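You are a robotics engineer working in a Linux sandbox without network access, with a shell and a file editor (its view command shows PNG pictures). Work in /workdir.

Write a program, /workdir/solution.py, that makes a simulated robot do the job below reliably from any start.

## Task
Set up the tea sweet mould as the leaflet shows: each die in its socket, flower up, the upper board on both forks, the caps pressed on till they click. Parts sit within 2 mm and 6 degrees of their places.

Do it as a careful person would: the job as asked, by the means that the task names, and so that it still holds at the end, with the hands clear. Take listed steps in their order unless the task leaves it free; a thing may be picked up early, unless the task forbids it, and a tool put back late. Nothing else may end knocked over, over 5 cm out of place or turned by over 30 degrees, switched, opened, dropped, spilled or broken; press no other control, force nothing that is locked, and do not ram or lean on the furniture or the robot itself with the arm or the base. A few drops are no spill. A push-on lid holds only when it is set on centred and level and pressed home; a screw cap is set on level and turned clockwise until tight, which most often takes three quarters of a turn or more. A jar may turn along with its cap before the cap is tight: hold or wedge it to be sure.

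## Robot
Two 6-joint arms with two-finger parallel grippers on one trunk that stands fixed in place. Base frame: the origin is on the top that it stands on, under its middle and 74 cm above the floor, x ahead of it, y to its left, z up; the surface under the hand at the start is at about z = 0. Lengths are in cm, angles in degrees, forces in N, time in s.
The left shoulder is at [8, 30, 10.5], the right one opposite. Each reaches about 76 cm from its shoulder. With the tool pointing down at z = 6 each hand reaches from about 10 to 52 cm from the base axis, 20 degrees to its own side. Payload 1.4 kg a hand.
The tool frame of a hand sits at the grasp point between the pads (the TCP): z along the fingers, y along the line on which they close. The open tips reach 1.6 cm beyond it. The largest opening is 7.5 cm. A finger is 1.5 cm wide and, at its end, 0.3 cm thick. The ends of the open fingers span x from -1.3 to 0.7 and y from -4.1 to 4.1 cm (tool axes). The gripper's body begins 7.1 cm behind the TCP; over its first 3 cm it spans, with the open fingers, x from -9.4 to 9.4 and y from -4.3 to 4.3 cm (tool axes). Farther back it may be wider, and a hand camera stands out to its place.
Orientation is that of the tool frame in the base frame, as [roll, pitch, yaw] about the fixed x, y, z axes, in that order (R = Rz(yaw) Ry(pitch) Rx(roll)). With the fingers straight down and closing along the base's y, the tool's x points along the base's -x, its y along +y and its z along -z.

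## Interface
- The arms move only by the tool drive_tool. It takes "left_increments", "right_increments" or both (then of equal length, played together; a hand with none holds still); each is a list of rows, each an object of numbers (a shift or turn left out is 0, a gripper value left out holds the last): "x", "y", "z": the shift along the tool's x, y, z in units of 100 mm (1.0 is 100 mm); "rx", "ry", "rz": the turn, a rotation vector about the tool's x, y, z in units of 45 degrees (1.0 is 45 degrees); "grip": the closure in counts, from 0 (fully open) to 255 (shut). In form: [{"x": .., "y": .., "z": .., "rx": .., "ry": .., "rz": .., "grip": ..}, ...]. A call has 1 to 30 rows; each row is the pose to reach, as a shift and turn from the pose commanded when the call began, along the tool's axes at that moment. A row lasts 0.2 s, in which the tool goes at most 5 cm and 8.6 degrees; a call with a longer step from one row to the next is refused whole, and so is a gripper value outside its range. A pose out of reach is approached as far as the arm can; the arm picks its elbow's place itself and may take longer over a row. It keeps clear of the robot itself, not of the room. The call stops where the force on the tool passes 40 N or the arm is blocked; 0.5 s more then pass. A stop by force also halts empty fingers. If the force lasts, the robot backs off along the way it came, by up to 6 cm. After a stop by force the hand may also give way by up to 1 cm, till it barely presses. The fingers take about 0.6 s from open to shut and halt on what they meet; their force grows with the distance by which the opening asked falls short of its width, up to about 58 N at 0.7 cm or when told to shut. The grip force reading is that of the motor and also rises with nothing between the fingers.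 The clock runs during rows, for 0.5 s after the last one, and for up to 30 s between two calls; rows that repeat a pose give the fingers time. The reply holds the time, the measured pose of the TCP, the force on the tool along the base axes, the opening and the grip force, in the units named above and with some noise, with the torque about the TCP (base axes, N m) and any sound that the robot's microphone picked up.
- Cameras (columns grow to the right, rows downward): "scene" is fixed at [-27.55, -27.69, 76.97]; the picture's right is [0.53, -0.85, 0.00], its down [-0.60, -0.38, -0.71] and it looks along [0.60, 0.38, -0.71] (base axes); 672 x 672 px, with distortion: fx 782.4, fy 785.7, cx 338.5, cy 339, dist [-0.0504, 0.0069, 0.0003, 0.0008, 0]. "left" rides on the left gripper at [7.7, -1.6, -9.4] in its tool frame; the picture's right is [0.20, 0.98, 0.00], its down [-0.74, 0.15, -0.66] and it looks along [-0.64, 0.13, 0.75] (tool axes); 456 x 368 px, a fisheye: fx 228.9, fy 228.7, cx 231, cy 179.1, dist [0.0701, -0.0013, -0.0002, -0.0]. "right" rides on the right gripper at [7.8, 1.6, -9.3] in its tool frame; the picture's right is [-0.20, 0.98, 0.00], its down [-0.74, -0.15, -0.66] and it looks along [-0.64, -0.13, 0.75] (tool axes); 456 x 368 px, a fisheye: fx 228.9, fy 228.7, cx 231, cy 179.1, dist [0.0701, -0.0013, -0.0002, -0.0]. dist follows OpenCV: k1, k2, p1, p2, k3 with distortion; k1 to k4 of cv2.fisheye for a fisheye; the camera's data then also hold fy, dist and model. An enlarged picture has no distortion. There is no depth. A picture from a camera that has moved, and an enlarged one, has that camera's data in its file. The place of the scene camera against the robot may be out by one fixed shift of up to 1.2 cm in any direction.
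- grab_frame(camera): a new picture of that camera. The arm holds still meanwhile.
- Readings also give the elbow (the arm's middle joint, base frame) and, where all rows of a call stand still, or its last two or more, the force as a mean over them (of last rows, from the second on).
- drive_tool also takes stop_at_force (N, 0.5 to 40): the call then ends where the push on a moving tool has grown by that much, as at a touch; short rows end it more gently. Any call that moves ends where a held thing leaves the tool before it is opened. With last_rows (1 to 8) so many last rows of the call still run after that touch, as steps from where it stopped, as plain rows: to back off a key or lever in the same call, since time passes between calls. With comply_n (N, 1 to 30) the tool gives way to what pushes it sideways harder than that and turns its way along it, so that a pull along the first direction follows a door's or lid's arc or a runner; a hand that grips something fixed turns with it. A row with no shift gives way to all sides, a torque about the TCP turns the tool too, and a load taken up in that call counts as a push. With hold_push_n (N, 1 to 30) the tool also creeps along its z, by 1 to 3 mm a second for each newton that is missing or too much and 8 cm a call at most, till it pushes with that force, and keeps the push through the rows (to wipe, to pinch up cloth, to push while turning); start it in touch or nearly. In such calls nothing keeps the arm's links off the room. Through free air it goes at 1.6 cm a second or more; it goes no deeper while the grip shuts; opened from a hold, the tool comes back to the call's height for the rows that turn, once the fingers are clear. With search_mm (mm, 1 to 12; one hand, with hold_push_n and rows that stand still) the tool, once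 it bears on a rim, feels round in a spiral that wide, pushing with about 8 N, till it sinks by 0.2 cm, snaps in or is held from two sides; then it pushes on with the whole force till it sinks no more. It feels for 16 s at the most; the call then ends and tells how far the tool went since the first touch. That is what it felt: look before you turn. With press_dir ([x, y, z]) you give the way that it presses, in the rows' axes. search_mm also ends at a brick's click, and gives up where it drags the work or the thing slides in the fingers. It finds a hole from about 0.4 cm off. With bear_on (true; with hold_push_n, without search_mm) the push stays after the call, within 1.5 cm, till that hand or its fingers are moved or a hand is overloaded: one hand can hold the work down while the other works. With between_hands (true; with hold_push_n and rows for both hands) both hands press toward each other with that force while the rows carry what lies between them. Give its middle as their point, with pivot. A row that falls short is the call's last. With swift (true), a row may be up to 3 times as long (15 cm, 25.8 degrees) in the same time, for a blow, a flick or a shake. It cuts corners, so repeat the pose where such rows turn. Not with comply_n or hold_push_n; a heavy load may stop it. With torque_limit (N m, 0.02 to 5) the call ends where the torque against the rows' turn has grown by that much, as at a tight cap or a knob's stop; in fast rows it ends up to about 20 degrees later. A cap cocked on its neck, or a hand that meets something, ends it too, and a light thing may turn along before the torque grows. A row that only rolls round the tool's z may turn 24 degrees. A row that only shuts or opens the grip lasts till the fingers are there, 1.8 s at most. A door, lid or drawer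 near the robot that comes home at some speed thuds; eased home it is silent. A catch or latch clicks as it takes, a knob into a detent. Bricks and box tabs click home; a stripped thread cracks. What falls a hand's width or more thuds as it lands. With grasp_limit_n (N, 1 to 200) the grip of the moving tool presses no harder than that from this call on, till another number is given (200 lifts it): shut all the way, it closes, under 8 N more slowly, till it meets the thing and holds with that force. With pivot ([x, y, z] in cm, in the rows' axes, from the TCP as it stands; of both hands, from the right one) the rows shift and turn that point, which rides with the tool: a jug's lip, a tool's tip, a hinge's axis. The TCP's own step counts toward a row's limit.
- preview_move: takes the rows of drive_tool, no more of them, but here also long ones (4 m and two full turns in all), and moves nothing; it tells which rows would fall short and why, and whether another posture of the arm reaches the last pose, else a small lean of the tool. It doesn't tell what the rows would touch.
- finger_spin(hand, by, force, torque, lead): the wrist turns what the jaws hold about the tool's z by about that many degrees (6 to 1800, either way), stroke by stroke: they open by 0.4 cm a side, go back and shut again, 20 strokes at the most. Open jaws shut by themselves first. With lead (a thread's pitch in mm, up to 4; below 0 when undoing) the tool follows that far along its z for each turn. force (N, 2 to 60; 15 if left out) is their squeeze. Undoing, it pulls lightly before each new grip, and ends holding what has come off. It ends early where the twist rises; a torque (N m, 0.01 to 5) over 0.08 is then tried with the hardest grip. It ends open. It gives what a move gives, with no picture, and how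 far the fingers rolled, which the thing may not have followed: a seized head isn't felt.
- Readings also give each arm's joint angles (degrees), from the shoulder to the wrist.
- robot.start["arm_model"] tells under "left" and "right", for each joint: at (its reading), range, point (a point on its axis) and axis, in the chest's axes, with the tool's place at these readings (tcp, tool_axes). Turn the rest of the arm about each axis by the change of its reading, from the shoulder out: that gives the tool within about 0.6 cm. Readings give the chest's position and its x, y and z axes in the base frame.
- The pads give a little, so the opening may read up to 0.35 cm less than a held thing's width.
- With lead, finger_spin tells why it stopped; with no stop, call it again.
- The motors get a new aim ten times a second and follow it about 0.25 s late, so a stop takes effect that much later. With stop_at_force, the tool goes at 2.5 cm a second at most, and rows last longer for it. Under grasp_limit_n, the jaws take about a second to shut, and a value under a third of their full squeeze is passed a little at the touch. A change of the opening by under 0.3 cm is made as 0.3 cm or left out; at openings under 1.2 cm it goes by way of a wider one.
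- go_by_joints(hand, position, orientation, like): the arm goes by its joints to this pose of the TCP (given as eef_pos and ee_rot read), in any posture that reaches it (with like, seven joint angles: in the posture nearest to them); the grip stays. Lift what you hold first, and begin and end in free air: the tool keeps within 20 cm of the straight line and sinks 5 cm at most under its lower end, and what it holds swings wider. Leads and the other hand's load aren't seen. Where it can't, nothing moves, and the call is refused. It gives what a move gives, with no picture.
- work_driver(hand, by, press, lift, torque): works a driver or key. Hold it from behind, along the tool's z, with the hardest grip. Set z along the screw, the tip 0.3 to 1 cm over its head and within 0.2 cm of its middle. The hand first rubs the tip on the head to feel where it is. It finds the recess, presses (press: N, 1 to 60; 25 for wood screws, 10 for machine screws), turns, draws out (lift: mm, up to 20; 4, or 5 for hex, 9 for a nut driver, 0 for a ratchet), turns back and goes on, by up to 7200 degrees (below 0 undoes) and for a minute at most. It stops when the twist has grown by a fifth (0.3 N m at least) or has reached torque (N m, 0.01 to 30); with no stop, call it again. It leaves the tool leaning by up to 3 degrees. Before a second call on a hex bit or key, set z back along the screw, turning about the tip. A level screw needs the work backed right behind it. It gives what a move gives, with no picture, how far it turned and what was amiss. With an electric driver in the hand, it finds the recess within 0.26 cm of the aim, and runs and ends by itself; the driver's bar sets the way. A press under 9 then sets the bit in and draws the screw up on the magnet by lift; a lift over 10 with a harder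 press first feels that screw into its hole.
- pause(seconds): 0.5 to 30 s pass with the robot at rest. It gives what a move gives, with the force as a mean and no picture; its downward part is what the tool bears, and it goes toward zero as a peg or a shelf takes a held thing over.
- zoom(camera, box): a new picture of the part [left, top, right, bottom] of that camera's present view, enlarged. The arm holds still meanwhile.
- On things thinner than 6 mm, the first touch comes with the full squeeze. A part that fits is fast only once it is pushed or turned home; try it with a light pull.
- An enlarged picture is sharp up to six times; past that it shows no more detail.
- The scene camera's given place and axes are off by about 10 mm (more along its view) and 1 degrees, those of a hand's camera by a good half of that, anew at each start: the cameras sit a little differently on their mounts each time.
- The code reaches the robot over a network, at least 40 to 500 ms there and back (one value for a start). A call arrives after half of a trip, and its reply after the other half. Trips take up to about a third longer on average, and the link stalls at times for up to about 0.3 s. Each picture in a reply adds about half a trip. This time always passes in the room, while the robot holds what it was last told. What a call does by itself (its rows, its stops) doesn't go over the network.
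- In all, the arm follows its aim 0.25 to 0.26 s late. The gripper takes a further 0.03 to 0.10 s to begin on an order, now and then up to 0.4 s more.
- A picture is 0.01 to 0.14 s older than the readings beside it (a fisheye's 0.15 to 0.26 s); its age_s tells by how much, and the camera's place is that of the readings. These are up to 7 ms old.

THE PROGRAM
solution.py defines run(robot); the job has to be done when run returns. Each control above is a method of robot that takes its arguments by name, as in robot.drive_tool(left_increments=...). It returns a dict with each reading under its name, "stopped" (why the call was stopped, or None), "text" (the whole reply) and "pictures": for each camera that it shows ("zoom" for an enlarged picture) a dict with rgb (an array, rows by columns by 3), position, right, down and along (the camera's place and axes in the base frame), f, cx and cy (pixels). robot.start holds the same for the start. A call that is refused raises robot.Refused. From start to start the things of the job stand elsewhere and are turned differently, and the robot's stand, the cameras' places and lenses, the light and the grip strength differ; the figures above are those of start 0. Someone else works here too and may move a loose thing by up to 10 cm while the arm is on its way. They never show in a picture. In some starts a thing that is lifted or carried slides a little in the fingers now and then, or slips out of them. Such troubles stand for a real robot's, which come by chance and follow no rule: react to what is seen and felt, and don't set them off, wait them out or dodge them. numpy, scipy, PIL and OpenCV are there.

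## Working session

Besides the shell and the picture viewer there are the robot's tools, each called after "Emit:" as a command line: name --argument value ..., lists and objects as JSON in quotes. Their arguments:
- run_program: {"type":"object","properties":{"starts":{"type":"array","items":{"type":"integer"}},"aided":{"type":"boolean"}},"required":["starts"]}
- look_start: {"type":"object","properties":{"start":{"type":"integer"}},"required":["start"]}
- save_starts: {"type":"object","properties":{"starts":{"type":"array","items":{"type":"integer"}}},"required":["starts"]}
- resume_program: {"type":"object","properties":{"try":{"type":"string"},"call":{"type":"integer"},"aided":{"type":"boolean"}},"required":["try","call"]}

Start 0 reads:
time: 0.0
left_eef_pos: [39.58, 29.67, 11.69]
left_ee_rot: [-179.8, -1.0, 179.9]
left_contact_force: [0.4, -0.9, 0.6]
left_moment: [0.03, 0.01, -0.01]
left_finger_gap: 7.49
left_grasp_force: 0.1
left_joint angles: [0.4, 25.1, 0.0, 75.8, 80.1, 89.8, 0.3]
left_elbow: [19.2, 29.91, 34.41]
right_eef_pos: [39.62, -29.64, 12.15]
right_ee_rot: [179.7, -1.6, -179.9]
right_contact_force: [-0.5, 0.0, 0.1]
right_moment: [-0.01, 0.0, 0.0]
right_finger_gap: 7.49
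right_grasp_force: 0.0
right_joint angles: [0.4, 25.9, 0.0, 73.8, 81.9, 89.7, 0.3]
right_elbow: [19.5, -29.88, 34.29]
chest position: [-0.0, 0.01, 10.5]
chest axes: [[1.0, 0.0, 0.0], [0.0, 1.0, 0.0], [0.0, 0.0, 1.0]]
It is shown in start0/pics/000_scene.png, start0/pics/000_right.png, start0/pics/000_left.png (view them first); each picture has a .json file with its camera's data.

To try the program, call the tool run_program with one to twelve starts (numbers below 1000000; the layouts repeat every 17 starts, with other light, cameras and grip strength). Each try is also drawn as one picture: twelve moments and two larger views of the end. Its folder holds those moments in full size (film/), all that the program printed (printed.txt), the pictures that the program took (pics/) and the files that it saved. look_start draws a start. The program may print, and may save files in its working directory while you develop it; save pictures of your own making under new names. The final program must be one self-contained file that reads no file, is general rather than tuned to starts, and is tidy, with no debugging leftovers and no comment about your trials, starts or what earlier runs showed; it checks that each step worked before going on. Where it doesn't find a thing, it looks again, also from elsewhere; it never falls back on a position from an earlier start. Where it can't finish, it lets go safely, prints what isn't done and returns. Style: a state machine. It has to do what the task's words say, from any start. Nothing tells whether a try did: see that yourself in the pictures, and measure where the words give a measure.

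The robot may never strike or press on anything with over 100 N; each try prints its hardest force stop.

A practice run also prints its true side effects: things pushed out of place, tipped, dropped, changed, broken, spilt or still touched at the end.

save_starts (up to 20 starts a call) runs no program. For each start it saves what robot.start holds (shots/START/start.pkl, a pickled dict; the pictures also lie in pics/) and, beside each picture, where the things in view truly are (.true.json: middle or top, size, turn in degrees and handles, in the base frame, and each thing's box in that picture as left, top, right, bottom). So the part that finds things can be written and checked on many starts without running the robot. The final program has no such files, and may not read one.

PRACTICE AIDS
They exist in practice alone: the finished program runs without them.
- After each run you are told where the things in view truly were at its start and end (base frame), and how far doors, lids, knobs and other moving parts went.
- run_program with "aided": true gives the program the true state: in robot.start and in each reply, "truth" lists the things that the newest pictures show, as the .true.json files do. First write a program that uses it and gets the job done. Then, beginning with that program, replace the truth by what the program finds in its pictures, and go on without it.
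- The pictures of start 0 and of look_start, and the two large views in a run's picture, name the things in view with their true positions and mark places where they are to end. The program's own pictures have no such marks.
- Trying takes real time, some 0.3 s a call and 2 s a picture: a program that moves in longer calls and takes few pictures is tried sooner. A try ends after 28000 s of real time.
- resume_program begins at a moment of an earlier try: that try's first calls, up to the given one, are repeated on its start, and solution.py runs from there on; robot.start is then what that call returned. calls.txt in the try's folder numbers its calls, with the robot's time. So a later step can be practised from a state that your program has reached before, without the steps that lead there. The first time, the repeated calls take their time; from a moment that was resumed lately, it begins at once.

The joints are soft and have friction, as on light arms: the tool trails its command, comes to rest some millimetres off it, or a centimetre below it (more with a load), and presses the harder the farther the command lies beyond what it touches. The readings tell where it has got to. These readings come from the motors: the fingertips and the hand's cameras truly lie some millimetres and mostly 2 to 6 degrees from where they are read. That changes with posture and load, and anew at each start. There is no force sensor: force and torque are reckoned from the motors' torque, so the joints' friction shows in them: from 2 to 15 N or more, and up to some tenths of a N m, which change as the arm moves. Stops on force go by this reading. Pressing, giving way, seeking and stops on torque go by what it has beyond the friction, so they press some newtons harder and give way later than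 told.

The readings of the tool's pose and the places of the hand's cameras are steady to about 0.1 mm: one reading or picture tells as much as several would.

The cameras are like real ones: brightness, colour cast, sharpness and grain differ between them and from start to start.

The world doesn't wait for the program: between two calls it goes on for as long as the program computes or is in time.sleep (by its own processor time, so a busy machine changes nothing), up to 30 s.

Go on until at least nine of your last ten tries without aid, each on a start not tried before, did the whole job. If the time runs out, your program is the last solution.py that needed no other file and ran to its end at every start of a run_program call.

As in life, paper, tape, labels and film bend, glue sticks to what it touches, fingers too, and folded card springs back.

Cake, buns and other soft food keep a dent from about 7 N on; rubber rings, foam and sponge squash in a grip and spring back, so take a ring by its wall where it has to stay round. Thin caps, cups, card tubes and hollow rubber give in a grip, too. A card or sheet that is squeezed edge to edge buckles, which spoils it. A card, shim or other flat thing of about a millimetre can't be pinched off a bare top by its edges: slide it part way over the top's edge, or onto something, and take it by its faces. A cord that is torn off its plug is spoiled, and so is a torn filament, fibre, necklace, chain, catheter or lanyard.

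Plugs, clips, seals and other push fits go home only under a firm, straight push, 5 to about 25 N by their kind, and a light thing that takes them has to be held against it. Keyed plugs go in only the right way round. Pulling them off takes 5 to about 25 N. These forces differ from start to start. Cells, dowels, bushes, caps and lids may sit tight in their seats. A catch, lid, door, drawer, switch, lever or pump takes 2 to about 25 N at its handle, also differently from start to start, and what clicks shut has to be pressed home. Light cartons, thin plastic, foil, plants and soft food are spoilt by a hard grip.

```bash
cd /workdir; ls -laR . | head -50; cat start0/pics/*.json
```

```text
.:
total 16
drwxr-xr-x  4 agent agent 4096 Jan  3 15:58 .
drwxr-xr-x 22 root  root  4096 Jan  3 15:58 ..
drwxr-xr-x  2 agent agent 4096 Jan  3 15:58 pics
drwxr-xr-x  3 agent agent 4096 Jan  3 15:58 start0

./pics:
total 8
drwxr-xr-x 2 agent agent 4096 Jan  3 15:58 .
drwxr-xr-x 4 agent agent 4096 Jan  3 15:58 ..

./start0:
total 12
drwxr-xr-x 3 agent agent 4096 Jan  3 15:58 .
drwxr-xr-x 4 agent agent 4096 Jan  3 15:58 ..
drwxr-xr-x 2 agent agent 4096 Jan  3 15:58 pics

./start0/pics:
total 1164
drwxr-xr-x 2 agent agent   4096 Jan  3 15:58 .
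drwxr-xr-x 3 agent agent   4096 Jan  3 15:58 ..
-rw-r--r-- 1 agent agent    270 Jan  1  1970 000_left.json
-rw-r--r-- 1 agent agent 221513 Jan  1  1970 000_left.png
-rw-r--r-- 1 agent agent    273 Jan  1  1970 000_right.json
-rw-r--r-- 1 agent agent 229581 Jan  1  1970 000_right.png
-rw-r--r-- 1 agent agent    274 Jan  1  1970 000_scene.json
-rw-r--r-- 1 agent agent 708757 Jan  1  1970 000_scene.png
{"position": [32.16, 28.2, 21.15], "right": [-0.2006, 0.9797, -0.0006], "down": [0.7509, 0.1541, 0.6422], "along": [0.6292, 0.1283, -0.7665], "f": 228.9, "cx": 231.0, "cy": 179.1, "fy": 228.7, "dist": [0.0701, -0.0013, -0.0002, -0.0], "model": "fisheye", "age_s": 0.164}{"position": [31.99, -28.13, 21.61], "right": [0.2017, 0.9794, -0.0022], "down": [0.7568, -0.1544, 0.6351], "along": [0.6218, -0.1297, -0.7724], "f": 228.9, "cx": 231.0, "cy": 179.1, "fy": 228.7, "dist": [0.0701, -0.0013, -0.0002, -0.0], "model": "fisheye", "age_s": 0.256}{"position": [-27.55, -27.69, 76.97], "right": [0.534, -0.8455, 0.0], "down": [-0.5995, -0.3786, -0.7052], "along": [0.5962, 0.3765, -0.7091], "f": 782.4, "cx": 338.5, "cy": 339.0, "fy": 785.7, "dist": [-0.0504, 0.0069, 0.0003, 0.0008, 0], "model": "radial", "age_s": 0.028}
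```

View /workdir/start0/pics/000_scene.png

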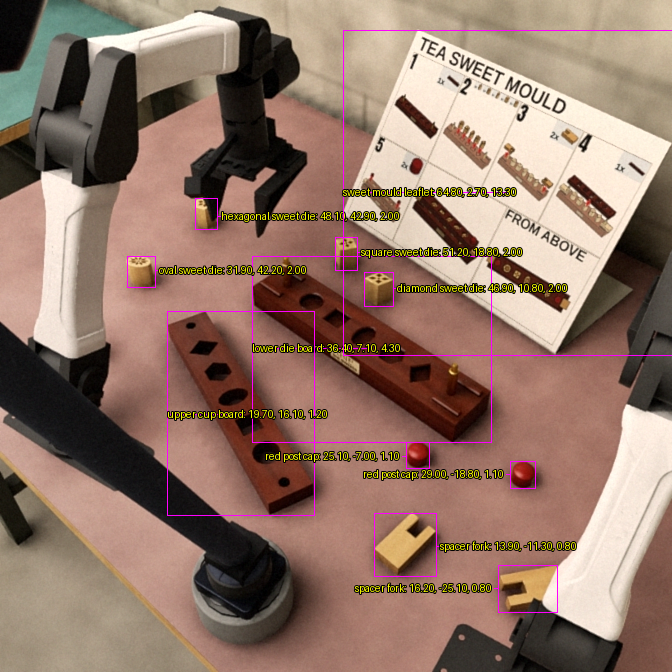

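View /workdir/start0/pics/000_right.png

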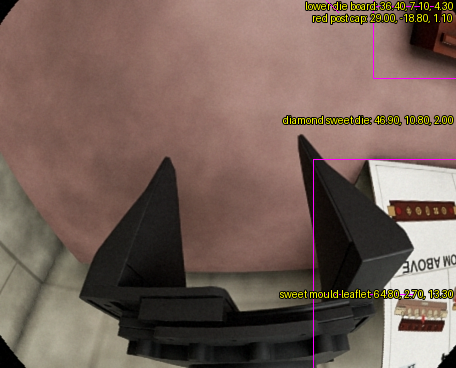

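View /workdir/start0/pics/000_left.png

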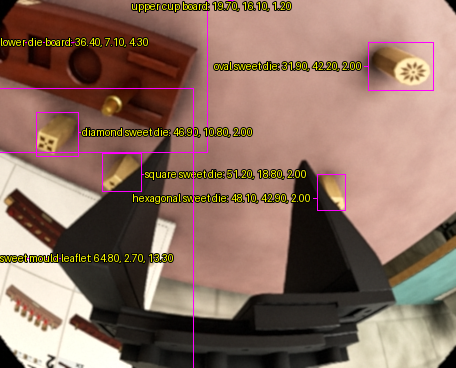

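Emit:
save_starts --starts '[0,1,2,3,4,5,6,7,8,9,10,11,12,13,14,15,16]'

```text
shots/0: start.pkl, pics/000_scene.true.json, pics/000_right.true.json, pics/000_left.true.json
shots/1: start.pkl, pics/000_scene.true.json, pics/000_right.true.json, pics/000_left.true.json
shots/2: start.pkl, pics/000_scene.true.json, pics/000_right.true.json, pics/000_left.true.json
shots/3: start.pkl, pics/000_scene.true.json, pics/000_right.true.json, pics/000_left.true.json
shots/4: start.pkl, pics/000_scene.true.json, pics/000_right.true.json, pics/000_left.true.json
shots/5: start.pkl, pics/000_scene.true.json, pics/000_right.true.json, pics/000_left.true.json
shots/6: start.pkl, pics/000_scene.true.json, pics/000_right.true.json, pics/000_left.true.json
shots/7: start.pkl, pics/000_scene.true.json, pics/000_right.true.json, pics/000_left.true.json
shots/8: start.pkl, pics/000_scene.true.json, pics/000_right.true.json, pics/000_left.true.json
shots/9: start.pkl, pics/000_scene.true.json, pics/000_right.true.json, pics/000_left.true.json
shots/10: start.pkl, pics/000_scene.true.json, pics/000_right.true.json, pics/000_left.true.json
shots/11: start.pkl, pics/000_scene.true.json, pics/000_right.true.json, pics/000_left.true.json
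shots/12: start.pkl, pics/000_scene.true.json, pics/000_right.true.json, pics/000_left.true.json
shots/13: start.pkl, pics/000_scene.true.json, pics/000_right.true.json, pics/000_left.true.json
shots/14: start.pkl, pics/000_scene.true.json, pics/000_right.true.json, pics/000_left.true.json
shots/15: start.pkl, pics/000_scene.true.json, pics/000_right.true.json, pics/000_left.true.json
shots/16: start.pkl, pics/000_scene.true.json, pics/000_right.true.json, pics/000_left.true.json
```

```bash
cd /workdir; nproc; free -g; python3 -V; python3 -c "import cv2,scipy,numpy;print(cv2.__version__,scipy.__version__,numpy.__version__)"; pip list 2>/dev/null
```

```text
2
               total        used        free      shared  buff/cache   available
Mem:               3           0           3           0           0           3
Swap:              0           0           0
Python 3.13.15
4.12.0 1.16.1 2.3.5
```

```bash
cd /workdir; ls shots/0 shots/0/pics; cat shots/0/pics/000_scene.true.json; echo; python3 -c "
import pickle
s=pickle.load(open('shots/0/start.pkl','rb'))
for k,v in s.items():
    if k=='pictures':
        for c,p in v.items(): print(c,{a:(b if a!='rgb' else b.shape) for a,b in p.items()})
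    else: print(k,':',v)
"
```

```text
shots/0:
pics
start.pkl

shots/0/pics:
000_left.json
000_left.png
000_left.true.json
000_right.json
000_right.png
000_right.true.json
000_scene.json
000_scene.png
000_scene.true.json
{"time_s": 0.0, "things": [{"name": "lower die board", "centre": [36.4, 7.1, 4.3], "size": [35.6, 7.2, 8.7], "yaw": -102.0, "tilt": 0, "foot_top_z": [0.0, 8.7], "box": [252, 256, 491, 442]}, {"name": "square sweet die", "centre": [51.2, 18.8, 2.0], "size": [2.6, 2.6, 4.0], "yaw": 46.0, "tilt": 0, "foot_top_z": [0.0, 4.0], "box": [335, 237, 357, 270]}, {"name": "oval sweet die", "centre": [31.9, 42.2, 2.0], "size": [2.4, 3.8, 4.0], "yaw": -160.0, "tilt": 0, "foot_top_z": [0.0, 4.0], "box": [127, 256, 155, 287]}, {"name": "hexagonal sweet die", "centre": [48.1, 42.9, 2.0], "size": [3.4, 2.9, 4.0], "yaw": -21.0, "tilt": 0, "foot_top_z": [0.0, 4.0], "box": [195, 198, 217, 229]}, {"name": "diamond sweet die", "centre": [46.9, 10.8, 2.0], "size": [3.0, 4.0, 4.0], "yaw": 26.0, "tilt": 0, "foot_top_z": [0.0, 4.0], "box": [364, 272, 393, 306]}, {"name": "upper cup board", "centre": [19.7, 16.1, 1.2], "size": [32.0, 5.6, 2.4], "yaw": 61.0, "tilt": 0, "foot_top_z": [0.0, 2.4], "box": [167, 311, 314, 515]}, {"name": "spacer fork", "centre": [16.2, -25.1, 0.8], "size": [6.2, 3.4, 1.6], "yaw": -48.0, "tilt": 0, "foot_top_z": [0.0, 1.6], "box": [498, 565, 557, 612]}, {"name": "spacer fork", "centre": [13.9, -11.3, 0.8], "size": [6.2, 3.4, 1.6], "yaw": 168.0, "tilt": 0, "foot_top_z": [0.0, 1.6], "box": [374, 513, 436, 576]}, {"name": "red post cap", "centre": [29.0, -18.8, 1.1], "size": [2.6, 2.6, 2.1], "yaw": 150.0, "tilt": 0, "foot_top_z": [0.0, 2.1], "box": [510, 461, 535, 488]}, {"name": "red post cap", "centre": [25.1, -7.0, 1.1], "size": [2.6, 2.6, 2.1], "yaw":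 -135.0, "tilt": 0, "foot_top_z": [0.0, 2.1], "box": [406, 442, 429, 468]}, {"name": "sweet mould leaflet", "centre": [64.8, 2.7, 13.3], "size": [42.0, 19.3, 26.5], "yaw": -106.0, "tilt": 0, "foot_top_z": [0.0, 26.5], "box": [343, 30, 673, 355]}]}
stopped : None
text : time: 0.0
left_eef_pos: [39.58, 29.67, 11.69]
left_ee_rot: [-179.8, -1.0, 179.9]
left_contact_force: [0.4, -0.9, 0.6]
left_moment: [0.03, 0.01, -0.01]
left_finger_gap: 7.49
left_grasp_force: 0.1
left_joint angles: [0.4, 25.1, 0.0, 75.8, 80.1, 89.8, 0.3]
left_elbow: [19.2, 29.91, 34.41]
right_eef_pos: [39.62, -29.64, 12.15]
right_ee_rot: [179.7, -1.6, -179.9]
right_contact_force: [-0.5, 0.0, 0.1]
right_moment: [-0.01, 0.0, 0.0]
right_finger_gap: 7.49
right_grasp_force: 0.0
right_joint angles: [0.4, 25.9, 0.0, 73.8, 81.9, 89.7, 0.3]
right_elbow: [19.5, -29.88, 34.29]
chest position: [-0.0, 0.01, 10.5]
chest axes: [[1.0, 0.0, 0.0], [0.0, 1.0, 0.0], [0.0, 0.0, 1.0]]
time : 0.0
left_eef_pos : [39.58, 29.67, 11.69]
left_ee_rot : [-179.8, -1.0, 179.9]
left_contact_force : [0.4, -0.9, 0.6]
left_moment : [0.03, 0.01, -0.01]
left_finger_gap : 7.49
left_grasp_force : 0.1
left_joint angles : [0.4, 25.1, 0.0, 75.8, 80.1, 89.8, 0.3]
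left_elbow : [19.2, 29.91, 34.41]
right_eef_pos : [39.62, -29.64, 12.15]
right_ee_rot : [179.7, -1.6, -179.9]
right_contact_force : [-0.5, 0.0, 0.1]
right_moment : [-0.01, 0.0, 0.0]
right_finger_gap : 7.49
right_grasp_force : 0.0
right_joint angles : [0.4, 25.9, 0.0, 73.8, 81.9, 89.7, 0.3]
right_elbow : [19.5, -29.88, 34.29]
chest position : [-0.0, 0.01, 10.5]
chest axes : [[1.0, 0.0, 0.0], [0.0, 1.0, 0.0], [0.0, 0.0, 1.0]]
scene {'position': array([-27.55, -27.69,  76.97]), 'right': array([ 0.534 , -0.8455,  0.    ]), 'down': array([-0.5995, -0.3786, -0.7052]), 'along': array([ 0.5962,  0.3765, -0.7091]), 'f': 782.4, 'cx': 338.5, 'cy': 339.0, 'fy': 785.7, 'dist': array([-0.0504,  0.0069,  0.0003,  0.0008,  0.    ]), 'model': 'radial', 'age_s': 0.028, 'rgb': (672, 672, 3)}
right {'position': array([ 31.99, -28.13,  21.61]), 'right': array([ 0.2017,  0.9794, -0.0022]), 'down': array([ 0.7568, -0.1544,  0.6351]), 'along': array([ 0.6218, -0.1297, -0.7724]), 'f': 228.9, 'cx': 231.0, 'cy': 179.1, 'fy': 228.7, 'dist': array([ 0.0701, -0.0013, -0.0002, -0.    ]), 'model': 'fisheye', 'age_s': 0.256, 'rgb': (368, 456, 3)}
left {'position': array([32.16, 28.2 , 21.15]), 'right': array([-2.006e-01,  9.797e-01, -6.000e-04]), 'down': array([0.7509, 0.1541, 0.6422]), 'along': array([ 0.6292,  0.1283, -0.7665]), 'f': 228.9, 'cx': 231.0, 'cy': 179.1, 'fy': 228.7, 'dist': array([ 0.0701, -0.0013, -0.0002, -0.    ]), 'model': 'fisheye', 'age_s': 0.164, 'rgb': (368, 456, 3)}
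arm_model : {'left': {'at': [0.44, 25.15, 0.0, 75.81, 80.09, 89.83, 0.32], 'range': [[-148.0, 173.0], [-88.0, 118.0], [0.0, 0.0], [2.0, 175.0], [-88.0, 88.0], [2.0, 178.0], [-118.0, 118.0]], 'point': [[6.0, 30.0, -4.09], [8.0, 29.98, 0.0], [8.0, 29.98, 0.0], [19.22, 29.9, 23.9], [44.41, 29.7, 25.14], [48.23, 29.68, 17.67], [44.21, 29.7, 14.21]], 'axis': [[0.0, 0.0, -1.0], [0.0077, 1.0, 0.0], [0.0, 0.0, 0.0], [0.0077, 1.0, 0.0], [0.0077, 1.0, 0.0], [0.9998, -0.0077, -0.0181], [0.0182, 0.0027, 0.9998]], 'slides': [False, False, False, False, False, False, False], 'tcp': [39.58, 29.67, 1.19], 'tool_axes': [[-0.9998, 0.0021, 0.0182], [0.0021, 1.0, -0.0028], [-0.0182, -0.0027, -0.9998]]}, 'right': {'at': [0.4, 25.86, 0.0, 73.83, 81.9, 89.69, 0.33], 'range': [[-148.0, 173.0], [-88.0, 118.0], [0.0, 0.0], [2.0, 175.0], [-88.0, 88.0], [2.0, 178.0], [-118.0, 118.0]], 'point': [[6.0, -30.0, -4.09], [8.0, -29.98, 0.0], [8.0, -29.98, 0.0], [19.51, -29.9, 23.76], [44.67, -29.73, 25.55], [48.42, -29.7, 18.04], [44.37, -29.71, 14.62]], 'axis': [[0.0, 0.0, 1.0], [-0.007, 1.0, 0.0], [0.0, 0.0, 0.0], [-0.007, 1.0, 0.0], [-0.007, 1.0, 0.0], [-0.9996, -0.007, 0.0278], [-0.0278, 0.0053, -0.9996]], 'slides': [False, False, False, False, False, False, False], 'tcp': [39.61, -29.65, 1.65], 'tool_axes': [[-0.9996, -0.0012, 0.0278], [-0.0011, 1.0, 0.0053], [-0.0278, 0.0053, -0.9996]]}}
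```

```bash
cd /workdir; python3 -c "
import json
for s in range(17):
    print('--',s)
    seen={}
    for c in ['scene','left','right']:
        for t in json.load(open(f'shots/{s}/pics/000_{c}.true.json'))['things']:
            seen.setdefault((t['name'],tuple(t['centre'])),(t,[]))[1].append(c[0])
    for t,cs in seen.values(): print('  ',t['name'],t['centre'],t['size'],t['yaw'],t['tilt'],''.join(cs),{k:v for k,v in t.items() if k not in ('name','centre','size','yaw','tilt','box','foot_top_z')} or '')
    print(json.load(open(f'shots/{s}/pics/000_scene.json')))
"
python3 -c "
from PIL import Image
for k in range(5):
    im=Image.new('RGB',(1344,1344))
    for i in range(4):
        s=k*4+i
        if s<17: im.paste(Image.open(f'shots/{s}/pics/000_scene.png'),((i%2)*672,(i//2)*672))
    im.save(f'/tmp/m{k}.png')
"
```

```text
-- 0
   lower die board [36.4, 7.1, 4.3] [35.6, 7.2, 8.7] -102.0 0 slr 
   square sweet die [51.2, 18.8, 2.0] [2.6, 2.6, 4.0] 46.0 0 slr 
   oval sweet die [31.9, 42.2, 2.0] [2.4, 3.8, 4.0] -160.0 0 slr 
   hexagonal sweet die [48.1, 42.9, 2.0] [3.4, 2.9, 4.0] -21.0 0 slr 
   diamond sweet die [46.9, 10.8, 2.0] [3.0, 4.0, 4.0] 26.0 0 slr 
   upper cup board [19.7, 16.1, 1.2] [32.0, 5.6, 2.4] 61.0 0 slr 
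   spacer fork [16.2, -25.1, 0.8] [6.2, 3.4, 1.6] -48.0 0 slr 
   spacer fork [13.9, -11.3, 0.8] [6.2, 3.4, 1.6] 168.0 0 slr 
   red post cap [29.0, -18.8, 1.1] [2.6, 2.6, 2.1] 150.0 0 slr 
   red post cap [25.1, -7.0, 1.1] [2.6, 2.6, 2.1] -135.0 0 slr 
   sweet mould leaflet [64.8, 2.7, 13.3] [42.0, 19.3, 26.5] -106.0 0 slr 
{'position': [-27.55, -27.69, 76.97], 'right': [0.534, -0.8455, 0.0], 'down': [-0.5995, -0.3786, -0.7052], 'along': [0.5962, 0.3765, -0.7091], 'f': 782.4, 'cx': 338.5, 'cy': 339.0, 'fy': 785.7, 'dist': [-0.0504, 0.0069, 0.0003, 0.0008, 0], 'model': 'radial', 'age_s': 0.028}
-- 1
   lower die board [40.0, -19.6, 4.3] [35.6, 7.2, 8.7] 126.0 0 slr 
   round sweet die [9.7, 4.8, 2.0] [3.2, 3.2, 4.0] -161.0 0 slr 
   square sweet die [35.5, 4.9, 2.0] [2.6, 2.6, 4.0] -86.0 0 slr 
   oval sweet die [13.6, -4.1, 2.0] [2.4, 3.8, 4.0] 2.0 0 slr 
   hexagonal sweet die [26.5, 3.5, 2.0] [3.4, 2.9, 4.0] -131.0 0 slr 
   diamond sweet die [22.4, -4.8, 2.0] [3.0, 4.0, 4.0] 106.0 0 slr 
   upper cup board [29.6, -25.9, 1.2] [32.0, 5.6, 2.4] -53.0 0 slr 
   spacer fork [20.7, -30.5, 0.8] [6.2, 3.4, 1.6] 180.0 0 slr 
   spacer fork [60.3, -54.5, 0.8] [6.2, 3.4, 1.6] -80.0 0 slr 
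   red post cap [26.1, -52.7, 1.1] [2.6, 2.6, 2.1] -106.0 0 slr 
   red post cap [21.1, -50.2, 1.1] [2.6, 2.6, 2.1] 30.0 0 slr 
   sweet mould leaflet [61.4, -20.5, 13.3] [42.0, 19.3, 26.5] -53.0 0 slr 
{'position': [13.11, -42.56, 105.89], 'right': [0.4483, -0.8939, 0.0], 'down': [-0.8683, -0.4355, -0.2375], 'along': [0.2123, 0.1065, -0.9714], 'f': 570.3, 'cx': 338.5, 'cy': 339.0, 'fy': 572.6, 'dist': [-0.0504, 0.0069, 0.0003, 0.0008, 0], 'model': 'radial', 'age_s': 0.041}
-- 2
   lower die board [34.6, -15.1, 4.3] [35.6, 7.2, 8.7] -94.0 0 slr 
   round sweet die [44.3, 8.8, 2.0] [3.2, 3.2, 4.0] 80.0 0 slr 
   square sweet die [33.9, 17.4, 2.0] [2.6, 2.6, 4.0] -168.0 0 slr 
   oval sweet die [55.4, 11.3, 2.0] [2.4, 3.8, 4.0] -41.0 0 slr 
   hexagonal sweet die [9.4, 7.0, 2.0] [3.4, 2.9, 4.0] 163.0 0 slr 
   diamond sweet die [12.0, 14.5, 2.0] [3.0, 4.0, 4.0] -91.0 0 slr 
   upper cup board [26.3, -11.2, 1.2] [32.0, 5.6, 2.4] -94.0 0 slr 
   spacer fork [41.4, -18.3, 0.8] [6.2, 3.4, 1.6] -93.0 0 slr 
   spacer fork [36.7, -38.3, 0.8] [6.2, 3.4, 1.6] -63.0 0 slr 
   red post cap [18.9, -15.7, 1.1] [2.6, 2.6, 2.1] 172.0 0 slr 
   red post cap [40.9, -31.5, 1.1] [2.6, 2.6, 2.1] 59.0 0 slr 
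   sweet mould leaflet [63.5, -14.6, 13.3] [42.0, 19.3, 26.5] -96.0 0 slr 
{'position': [5.2, 79.97, 98.31], 'right': [-0.9657, -0.2596, 0.0], 'down': [-0.1805, 0.6714, -0.7187], 'along': [0.1866, -0.6941, -0.6953], 'f': 850.5, 'cx': 338.5, 'cy': 339.0, 'fy': 854.0, 'dist': [-0.0504, 0.0069, 0.0003, 0.0008, 0], 'model': 'radial', 'age_s': 0.043}
-- 3
   lower die board [39.3, -3.4, 4.3] [35.6, 7.2, 8.7] -87.0 0 slr 
   round sweet die [30.8, 9.6, 2.0] [3.2, 3.2, 4.0] 167.0 0 slr 
   square sweet die [49.4, 15.3, 2.0] [2.6, 2.6, 4.0] 165.0 0 slr 
   oval sweet die [51.0, -2.5, 2.0] [2.4, 3.8, 4.0] 13.0 0 slr 
   hexagonal sweet die [57.7, 17.7, 2.0] [3.4, 2.9, 4.0] -178.0 0 slr 
   diamond sweet die [21.4, 17.1, 2.0] [3.0, 4.0, 4.0] 162.0 0 slr 
   upper cup board [15.4, -4.8, 1.2] [32.0, 5.6, 2.4] -82.0 0 slr 
   spacer fork [47.1, -29.7, 0.8] [6.2, 3.4, 1.6] -77.0 0 slr 
   spacer fork [34.1, -33.5, 0.8] [6.2, 3.4, 1.6] 35.0 0 slr 
   red post cap [27.9, -1.8, 1.1] [2.6, 2.6, 2.1] -73.0 0 slr 
   red post cap [29.6, -15.1, 1.1] [2.6, 2.6, 2.1] 54.0 0 slr 
   sweet mould leaflet [65.5, -9.0, 13.3] [42.0, 19.3, 26.5] -91.0 0 slr 
{'position': [14.01, 1.62, 102.54], 'right': [-0.5062, -0.8624, 0.0], 'down': [-0.8512, 0.4996, -0.1609], 'along': [0.1387, -0.0814, -0.987], 'f': 628.3, 'cx': 338.5, 'cy': 339.0, 'fy': 630.9, 'dist': [-0.0504, 0.0069, 0.0003, 0.0008, 0], 'model': 'radial', 'age_s': 0.068}
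-- 4
   lower die board [36.4, 0.8, 4.3] [35.6, 7.2, 8.7] -100.0 0 slr 
   round sweet die [7.0, 16.4, 2.0] [3.2, 3.2, 4.0] 130.0 0 slr 
   square sweet die [33.3, 38.3, 2.0] [2.6, 2.6, 4.0] 87.0 0 slr 
   oval sweet die [51.7, 16.1, 2.0] [2.4, 3.8, 4.0] -147.0 0 slr 
   hexagonal sweet die [12.4, 4.7, 2.0] [3.4, 2.9, 4.0] -74.0 0 slr 
   diamond sweet die [16.1, -7.7, 2.0] [3.0, 4.0, 4.0] 112.0 0 slr 
   upper cup board [23.4, -0.9, 1.2] [32.0, 5.6, 2.4] -85.0 0 slr 
   spacer fork [26.5, -39.5, 0.8] [6.2, 3.4, 1.6] 9.0 0 slr 
   spacer fork [41.6, -24.2, 0.8] [6.2, 3.4, 1.6] -88.0 0 slr 
   red post cap [47.2, -34.8, 1.1] [2.6, 2.6, 2.1] -19.0 0 slr 
   red post cap [12.7, -17.2, 1.1] [2.6, 2.6, 2.1] 98.0 0 slr 
   sweet mould leaflet [61.9, -9.2, 13.3] [42.0, 19.3, 26.5] -84.0 0 slr 
{'position': [-10.88, 46.31, 82.05], 'right': [-0.7093, -0.7049, 0.0], 'down': [-0.538, 0.5413, -0.6462], 'along': [0.4555, -0.4583, -0.7632], 'f': 643.9, 'cx': 338.5, 'cy': 339.0, 'fy': 646.6, 'dist': [-0.0504, 0.0069, 0.0003, 0.0008, 0], 'model': 'radial', 'age_s': 0.117}
-- 5
   lower die board [39.3, 5.1, 4.3] [35.6, 7.2, 8.7] -84.0 0 slr 
   round sweet die [56.3, 40.2, 2.0] [3.2, 3.2, 4.0] -41.0 0 slr 
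   square sweet die [29.4, 48.6, 2.0] [2.6, 2.6, 4.0] -42.0 0 slr 
   oval sweet die [40.1, 39.6, 2.0] [2.4, 3.8, 4.0] -57.0 0 slr 
   hexagonal sweet die [32.1, 41.0, 2.0] [3.4, 2.9, 4.0] -97.0 0 slr 
   diamond sweet die [30.0, 32.4, 2.0] [3.0, 4.0, 4.0] -13.0 0 slr 
   upper cup board [26.6, 10.5, 1.2] [32.0, 5.6, 2.4] -101.0 0 slr 
   spacer fork [14.5, -20.4, 0.8] [6.2, 3.4, 1.6] -34.0 0 slr 
   spacer fork [23.1, -23.7, 0.8] [6.2, 3.4, 1.6] 46.0 0 slr 
   red post cap [24.5, -11.5, 1.1] [2.6, 2.6, 2.1] -139.0 0 slr 
   red post cap [33.0, -18.3, 1.1] [2.6, 2.6, 2.1] 3.0 0 slr 
   sweet mould leaflet [63.5, 5.9, 13.3] [42.0, 19.3, 26.5] -101.0 0 slr 
{'position': [-39.23, -30.25, 63.6], 'right': [0.5759, -0.8176, 0.0], 'down': [-0.463, -0.3261, -0.8242], 'along': [0.6738, 0.4746, -0.5663], 'f': 549.8, 'cx': 338.5, 'cy': 339.0, 'fy': 552.1, 'dist': [-0.0504, 0.0069, 0.0003, 0.0008, 0], 'model': 'radial', 'age_s': 0.043}
-- 6
   lower die board [40.9, 14.8, 4.3] [35.6, 7.2, 8.7] -120.0 0 slr 
   round sweet die [69.4, 31.5, 2.0] [3.2, 3.2, 4.0] 46.0 0 slr 
   square sweet die [43.8, 45.9, 2.0] [2.6, 2.6, 4.0] -162.0 0 slr 
   oval sweet die [52.4, 49.6, 2.0] [2.4, 3.8, 4.0] 146.0 0 slr 
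   hexagonal sweet die [56.9, 30.0, 2.0] [3.4, 2.9, 4.0] 163.0 0 slr 
   diamond sweet die [45.4, 2.0, 2.0] [3.0, 4.0, 4.0] 85.0 0 slr 
   upper cup board [25.3, 30.3, 1.2] [32.0, 5.6, 2.4] -98.0 0 slr 
   spacer fork [42.8, -7.4, 0.8] [6.2, 3.4, 1.6] 130.0 0 slr 
   spacer fork [15.9, 4.0, 0.8] [6.2, 3.4, 1.6] -54.0 0 slr 
   red post cap [14.5, -18.3, 1.1] [2.6, 2.6, 2.1] 31.0 0 slr 
   red post cap [36.1, -17.6, 1.1] [2.6, 2.6, 2.1] -40.0 0 slr 
   sweet mould leaflet [65.5, 0.0, 13.3] [42.0, 19.3, 26.5] -119.0 0 slr 
{'position': [33.99, 123.49, 90.09], 'right': [-0.9998, 0.0215, 0.0], 'down': [0.0133, 0.6196, -0.7848], 'along': [-0.0169, -0.7846, -0.6197], 'f': 842.8, 'cx': 338.5, 'cy': 339.0, 'fy': 846.3, 'dist': [-0.0504, 0.0069, 0.0003, 0.0008, 0], 'model': 'radial', 'age_s': 0.099}
-- 7
   lower die board [45.2, -20.9, 4.3] [35.6, 7.2, 8.7] 123.0 0 slr 
   round sweet die [29.4, 4.2, 2.0] [3.2, 3.2, 4.0] 80.0 0 slr 
   square sweet die [23.7, 8.8, 2.0] [2.6, 2.6, 4.0] 152.0 0 slr 
   oval sweet die [13.5, -25.1, 2.0] [2.4, 3.8, 4.0] -50.0 0 slr 
   hexagonal sweet die [17.6, -5.4, 2.0] [3.4, 2.9, 4.0] 46.0 0 slr 
   diamond sweet die [38.2, 5.7, 2.0] [3.0, 4.0, 4.0] 32.0 0 slr 
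   upper cup board [29.6, -25.9, 1.2] [32.0, 5.6, 2.4] -70.0 0 slr 
   spacer fork [53.6, -14.1, 0.8] [6.2, 3.4, 1.6] 128.0 0 slr 
   spacer fork [60.3, -42.1, 0.8] [6.2, 3.4, 1.6] 69.0 0 slr 
   red post cap [46.9, -37.2, 1.1] [2.6, 2.6, 2.1] 136.0 0 slr 
   red post cap [38.1, -54.1, 1.1] [2.6, 2.6, 2.1] -24.0 0 slr 
   sweet mould leaflet [65.7, -4.5, 13.3] [42.0, 19.3, 26.5] -46.0 0 slr 
{'position': [-50.69, -19.9, 112.37], 'right': [-0.0608, -0.9982, 0.0], 'down': [-0.7389, 0.045, -0.6723], 'along': [0.6711, -0.0409, -0.7403], 'f': 850.5, 'cx': 338.5, 'cy': 339.0, 'fy': 854.0, 'dist': [-0.0504, 0.0069, 0.0003, 0.0008, 0], 'model': 'radial', 'age_s': 0.03}
-- 8
   lower die board [36.4, -9.4, 4.3] [35.6, 7.2, 8.7] -51.0 0 slr 
   round sweet die [13.2, -10.7, 2.0] [3.2, 3.2, 4.0] 178.0 0 slr 
   square sweet die [13.1, 4.9, 2.0] [2.6, 2.6, 4.0] 73.0 0 slr 
   oval sweet die [19.4, 27.1, 2.0] [2.4, 3.8, 4.0] 171.0 0 slr 
   hexagonal sweet die [27.3, 27.1, 2.0] [3.4, 2.9, 4.0] -150.0 0 slr 
   diamond sweet die [5.9, -7.4, 2.0] [3.0, 4.0, 4.0] -141.0 0 slr 
   upper cup board [26.2, -16.3, 1.2] [32.0, 5.6, 2.4] -58.0 0 slr 
   spacer fork [17.5, -27.7, 0.8] [6.2, 3.4, 1.6] 130.0 0 slr 
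   spacer fork [45.1, -53.8, 0.8] [6.2, 3.4, 1.6] 134.0 0 slr 
   red post cap [33.4, -41.5, 1.1] [2.6, 2.6, 2.1] -135.0 0 slr 
   red post cap [54.7, -35.5, 1.1] [2.6, 2.6, 2.1] -155.0 0 slr 
   sweet mould leaflet [49.1, 9.2, 13.3] [42.0, 19.3, 26.5] -54.0 0 slr 
{'position': [-41.33, 7.92, 81.37], 'right': [-0.3617, -0.9323, 0.0], 'down': [-0.6291, 0.244, -0.738], 'along': [0.6881, -0.2669, -0.6748], 'f': 565.6, 'cx': 338.5, 'cy': 339.0, 'fy': 568.0, 'dist': [-0.0504, 0.0069, 0.0003, 0.0008, 0], 'model': 'radial', 'age_s': 0.124}
-- 9
   lower die board [38.4, -0.6, 4.3] [35.6, 7.2, 8.7] 129.0 0 slr 
   round sweet die [20.0, 4.0, 2.0] [3.2, 3.2, 4.0] -174.0 0 slr 
   square sweet die [21.0, 14.0, 2.0] [2.6, 2.6, 4.0] -14.0 0 slr 
   oval sweet die [10.5, -1.3, 2.0] [2.4, 3.8, 4.0] 53.0 0 slr 
   hexagonal sweet die [6.0, -9.9, 2.0] [3.4, 2.9, 4.0] 35.0 0 slr 
   diamond sweet die [26.0, 21.3, 2.0] [3.0, 4.0, 4.0] 50.0 0 slr 
   upper cup board [30.7, -18.7, 1.2] [32.0, 5.6, 2.4] 152.0 0 slr 
   spacer fork [33.2, -47.7, 0.8] [6.2, 3.4, 1.6] 121.0 0 slr 
   spacer fork [54.8, -19.2, 0.8] [6.2, 3.4, 1.6] 1.0 0 slr 
   red post cap [62.3, -36.9, 1.1] [2.6, 2.6, 2.1] -157.0 0 slr 
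   red post cap [47.6, -39.6, 1.1] [2.6, 2.6, 2.1] -152.0 0 slr 
   sweet mould leaflet [54.5, 15.4, 13.3] [42.0, 19.3, 26.5] -44.0 0 slr 
{'position': [42.2, -81.91, 82.12], 'right': [0.9942, 0.1074, 0.0], 'down': [0.0797, -0.7377, -0.6704], 'along': [-0.072, 0.6665, -0.742], 'f': 703.2, 'cx': 338.5, 'cy': 339.0, 'fy': 706.1, 'dist': [-0.0504, 0.0069, 0.0003, 0.0008, 0], 'model': 'radial', 'age_s': 0.038}
-- 10
   lower die board [44.9, 9.1, 4.3] [35.6, 7.2, 8.7] 84.0 0 slr 
   round sweet die [37.8, 35.9, 2.0] [3.2, 3.2, 4.0] 177.0 0 slr 
   square sweet die [24.8, 45.7, 2.0] [2.6, 2.6, 4.0] 67.0 0 slr 
   oval sweet die [40.5, 44.2, 2.0] [2.4, 3.8, 4.0] 70.0 0 slr 
   hexagonal sweet die [50.8, 31.9, 2.0] [3.4, 2.9, 4.0] 103.0 0 slr 
   diamond sweet die [18.0, 13.7, 2.0] [3.0, 4.0, 4.0] -170.0 0 slr 
   upper cup board [30.8, 14.8, 1.2] [32.0, 5.6, 2.4] -98.0 0 slr 
   spacer fork [32.9, -27.3, 0.8] [6.2, 3.4, 1.6] -72.0 0 slr 
   spacer fork [33.6, -12.1, 0.8] [6.2, 3.4, 1.6] -80.0 0 slr 
   red post cap [14.6, -15.2, 1.1] [2.6, 2.6, 2.1] -132.0 0 slr 
   red post cap [53.3, -10.3, 1.1] [2.6, 2.6, 2.1] -23.0 0 slr 
   sweet mould leaflet [69.5, 12.5, 13.3] [42.0, 19.3, 26.5] -106.0 0 slr 
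{'position': [-12.93, 78.08, 118.93], 'right': [-0.8024, -0.5967, 0.0], 'down': [-0.5005, 0.673, -0.5447], 'along': [0.325, -0.4371, -0.8386], 'f': 850.5, 'cx': 338.5, 'cy': 339.0, 'fy': 854.0, 'dist': [-0.0504, 0.0069, 0.0003, 0.0008, 0], 'model': 'radial', 'age_s': 0.031}
-- 11
   lower die board [35.4, 1.4, 4.3] [35.6, 7.2, 8.7] -95.0 0 slr 
   round sweet die [14.4, 35.1, 2.0] [3.2, 3.2, 4.0] 103.0 0 slr 
   square sweet die [38.0, 25.4, 2.0] [2.6, 2.6, 4.0] -75.0 0 slr 
   oval sweet die [14.3, 18.8, 2.0] [2.4, 3.8, 4.0] 174.0 0 slr 
   hexagonal sweet die [26.5, 40.7, 2.0] [3.4, 2.9, 4.0] 41.0 0 slr 
   diamond sweet die [14.1, 5.4, 2.0] [3.0, 4.0, 4.0] -78.0 0 slr 
   upper cup board [26.6, 1.3, 1.2] [32.0, 5.6, 2.4] -95.0 0 slr 
   spacer fork [45.9, 4.7, 0.8] [6.2, 3.4, 1.6] 99.0 0 slr 
   spacer fork [40.9, -22.6, 0.8] [6.2, 3.4, 1.6] 46.0 0 slr 
   red post cap [26.9, -19.8, 1.1] [2.6, 2.6, 2.1] 143.0 0 slr 
   red post cap [24.6, -31.5, 1.1] [2.6, 2.6, 2.1] 75.0 0 slr 
   sweet mould leaflet [61.9, -0.9, 13.3] [42.0, 19.3, 26.5] -102.0 0 slr 
{'position': [-0.48, 53.31, 80.76], 'right': [-0.8488, -0.5288, 0.0], 'down': [-0.4191, 0.6727, -0.6098], 'along': [0.3224, -0.5176, -0.7926], 'f': 620.9, 'cx': 338.5, 'cy': 339.0, 'fy': 623.5, 'dist': [-0.0504, 0.0069, 0.0003, 0.0008, 0], 'model': 'radial', 'age_s': 0.045}
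-- 12
   lower die board [40.1, 22.5, 4.3] [35.6, 7.2, 8.7] -82.0 0 slr 
   round sweet die [13.8, 41.2, 2.0] [3.2, 3.2, 4.0] 172.0 0 slr 
   square sweet die [9.4, 16.6, 2.0] [2.6, 2.6, 4.0] 75.0 0 slr 
   oval sweet die [36.3, 44.7, 2.0] [2.4, 3.8, 4.0] -24.0 0 slr 
   hexagonal sweet die [25.7, 42.3, 2.0] [3.4, 2.9, 4.0] 67.0 0 slr 
   diamond sweet die [16.2, 22.9, 2.0] [3.0, 4.0, 4.0] -75.0 0 slr 
   upper cup board [27.5, 20.7, 1.2] [32.0, 5.6, 2.4] -93.0 0 slr 
   spacer fork [40.0, -22.4, 0.8] [6.2, 3.4, 1.6] 102.0 0 slr 
   spacer fork [16.4, 0.6, 0.8] [6.2, 3.4, 1.6] 70.0 0 slr 
   red post cap [27.2, -10.8, 1.1] [2.6, 2.6, 2.1] 171.0 0 slr 
   red post cap [14.6, -18.4, 1.1] [2.6, 2.6, 2.1] 38.0 0 slr 
{'position': [0.08, -44.49, 87.79], 'right': [0.933, -0.36, 0.0], 'down': [-0.2861, -0.7414, -0.607], 'along': [0.2185, 0.5663, -0.7947], 'f': 735.8, 'cx': 338.5, 'cy': 339.0, 'fy': 738.8, 'dist': [-0.0504, 0.0069, 0.0003, 0.0008, 0], 'model': 'radial', 'age_s': 0.038}
-- 13
   lower die board [40.6, 8.8, 4.3] [35.6, 7.2, 8.7] -94.0 0 slr 
   round sweet die [32.2, 24.8, 2.0] [3.2, 3.2, 4.0] 66.0 0 slr 
   square sweet die [53.6, 33.5, 2.0] [2.6, 2.6, 4.0] 162.0 0 slr 
   oval sweet die [31.3, 36.0, 2.0] [2.4, 3.8, 4.0] -68.0 0 slr 
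   hexagonal sweet die [26.7, 21.7, 2.0] [3.4, 2.9, 4.0] -97.0 0 slr 
   diamond sweet die [39.7, 39.8, 2.0] [3.0, 4.0, 4.0] -149.0 0 slr 
   upper cup board [19.2, 3.2, 1.2] [32.0, 5.6, 2.4] -59.0 0 slr 
   spacer fork [37.8, -30.2, 0.8] [6.2, 3.4, 1.6] 179.0 0 slr 
   spacer fork [24.2, -27.8, 0.8] [6.2, 3.4, 1.6] 134.0 0 slr 
   red post cap [27.8, -36.1, 1.1] [2.6, 2.6, 2.1] -59.0 0 slr 
   red post cap [33.1, -20.1, 1.1] [2.6, 2.6, 2.1] 52.0 0 slr 
   sweet mould leaflet [62.1, 7.5, 13.3] [42.0, 19.3, 26.5] -98.0 0 slr 
{'position': [-6.36, -7.98, 100.38], 'right': [0.2679, -0.9635, 0.0], 'down': [-0.9003, -0.2503, -0.3561], 'along': [0.3431, 0.0954, -0.9345], 'f': 706.3, 'cx': 338.5, 'cy': 339.0, 'fy': 709.2, 'dist': [-0.0504, 0.0069, 0.0003, 0.0008, 0], 'model': 'radial', 'age_s': 0.018}
-- 14
   lower die board [37.0, -22.0, 4.3] [35.6, 7.2, 8.7] -52.0 0 slr 
   round sweet die [14.3, -14.9, 2.0] [3.2, 3.2, 4.0] -103.0 0 slr 
   square sweet die [39.6, -9.7, 2.0] [2.6, 2.6, 4.0] -7.0 0 slr 
   oval sweet die [23.3, 9.5, 2.0] [2.4, 3.8, 4.0] -30.0 0 slr 
   hexagonal sweet die [11.8, -4.3, 2.0] [3.4, 2.9, 4.0] -12.0 0 slr 
   diamond sweet die [21.3, -22.1, 2.0] [3.0, 4.0, 4.0] 25.0 0 slr 
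   upper cup board [22.4, -41.8, 1.2] [32.0, 5.6, 2.4] 21.0 0 slr 
   spacer fork [54.6, -30.4, 0.8] [6.2, 3.4, 1.6] -84.0 0 slr 
   spacer fork [49.9, -20.9, 0.8] [6.2, 3.4, 1.6] -146.0 0 slr 
   red post cap [47.0, -41.1, 1.1] [2.6, 2.6, 2.1] -141.0 0 slr 
   red post cap [69.3, -36.8, 1.1] [2.6, 2.6, 2.1] -143.0 0 slr 
   sweet mould leaflet [62.2, -9.9, 13.3] [42.0, 19.3, 26.5] -55.0 0 slr 
{'position': [-82.18, -5.99, 79.39], 'right': [-0.1513, -0.9885, 0.0], 'down': [-0.4943, 0.0756, -0.866], 'along': [0.8561, -0.131, -0.5], 'f': 730.5, 'cx': 338.5, 'cy': 339.0, 'fy': 733.5, 'dist': [-0.0504, 0.0069, 0.0003, 0.0008, 0], 'model': 'radial', 'age_s': 0.114}
-- 15
   lower die board [48.7, -12.3, 4.3] [35.6, 7.2, 8.7] -47.0 0 slr 
   round sweet die [17.6, -27.6, 2.0] [3.2, 3.2, 4.0] 85.0 0 slr 
   square sweet die [35.2, 6.8, 2.0] [2.6, 2.6, 4.0] 89.0 0 slr 
   oval sweet die [37.0, 13.2, 2.0] [2.4, 3.8, 4.0] -146.0 0 slr 
   hexagonal sweet die [16.2, -11.3, 2.0] [3.4, 2.9, 4.0] -100.0 0 slr 
   diamond sweet die [47.0, -24.4, 2.0] [3.0, 4.0, 4.0] 117.0 0 slr 
   upper cup board [35.0, -23.2, 1.2] [32.0, 5.6, 2.4] -46.0 0 slr 
   spacer fork [49.8, -42.6, 0.8] [6.2, 3.4, 1.6] -159.0 0 slr 
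   spacer fork [40.0, -55.3, 0.8] [6.2, 3.4, 1.6] -112.0 0 slr 
   red post cap [53.6, -48.6, 1.1] [2.6, 2.6, 2.1] 16.0 0 slr 
   red post cap [34.5, -36.5, 1.1] [2.6, 2.6, 2.1] 19.0 0 slr 
   sweet mould leaflet [64.9, -3.2, 13.3] [42.0, 19.3, 26.5] -53.0 0 slr 
{'position': [-23.23, -13.1, 96.85], 'right': [-0.1967, -0.9805, 0.0], 'down': [-0.7986, 0.1603, -0.5801], 'along': [0.5687, -0.1141, -0.8146], 'f': 485.3, 'cx': 338.5, 'cy': 339.0, 'fy': 487.3, 'dist': [-0.0504, 0.0069, 0.0003, 0.0008, 0], 'model': 'radial', 'age_s': 0.096}
-- 16
   lower die board [38.0, -1.3, 4.3] [35.6, 7.2, 8.7] -78.0 0 slr 
   round sweet die [45.9, 29.7, 2.0] [3.2, 3.2, 4.0] 0.0 0 slr 
   square sweet die [44.7, 3.8, 2.0] [2.6, 2.6, 4.0] -111.0 0 slr 
   oval sweet die [9.3, 11.5, 2.0] [2.4, 3.8, 4.0] 145.0 0 slr 
   hexagonal sweet die [24.7, 34.1, 2.0] [3.4, 2.9, 4.0] -153.0 0 slr 
   diamond sweet die [32.3, 26.2, 2.0] [3.0, 4.0, 4.0] 116.0 0 slr 
   upper cup board [24.7, -1.2, 1.2] [32.0, 5.6, 2.4] -63.0 0 slr 
   spacer fork [47.3, -21.2, 0.8] [6.2, 3.4, 1.6] -174.0 0 slr 
   spacer fork [23.5, -22.5, 0.8] [6.2, 3.4, 1.6] 24.0 0 slr 
   red post cap [51.0, -30.8, 1.1] [2.6, 2.6, 2.1] 18.0 0 slr 
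   red post cap [30.6, -22.1, 1.1] [2.6, 2.6, 2.1] 44.0 0 slr 
   sweet mould leaflet [61.0, -4.9, 13.3] [42.0, 19.3, 26.5] -75.0 0 slr 
{'position': [-39.98, 68.99, 95.56], 'right': [-0.6947, -0.7193, 0.0], 'down': [-0.4738, 0.4577, -0.7523], 'along': [0.5411, -0.5227, -0.6588], 'f': 850.5, 'cx': 338.5, 'cy': 339.0, 'fy': 854.0, 'dist': [-0.0504, 0.0069, 0.0003, 0.0008, 0], 'model': 'radial', 'age_s': 0.125}
```

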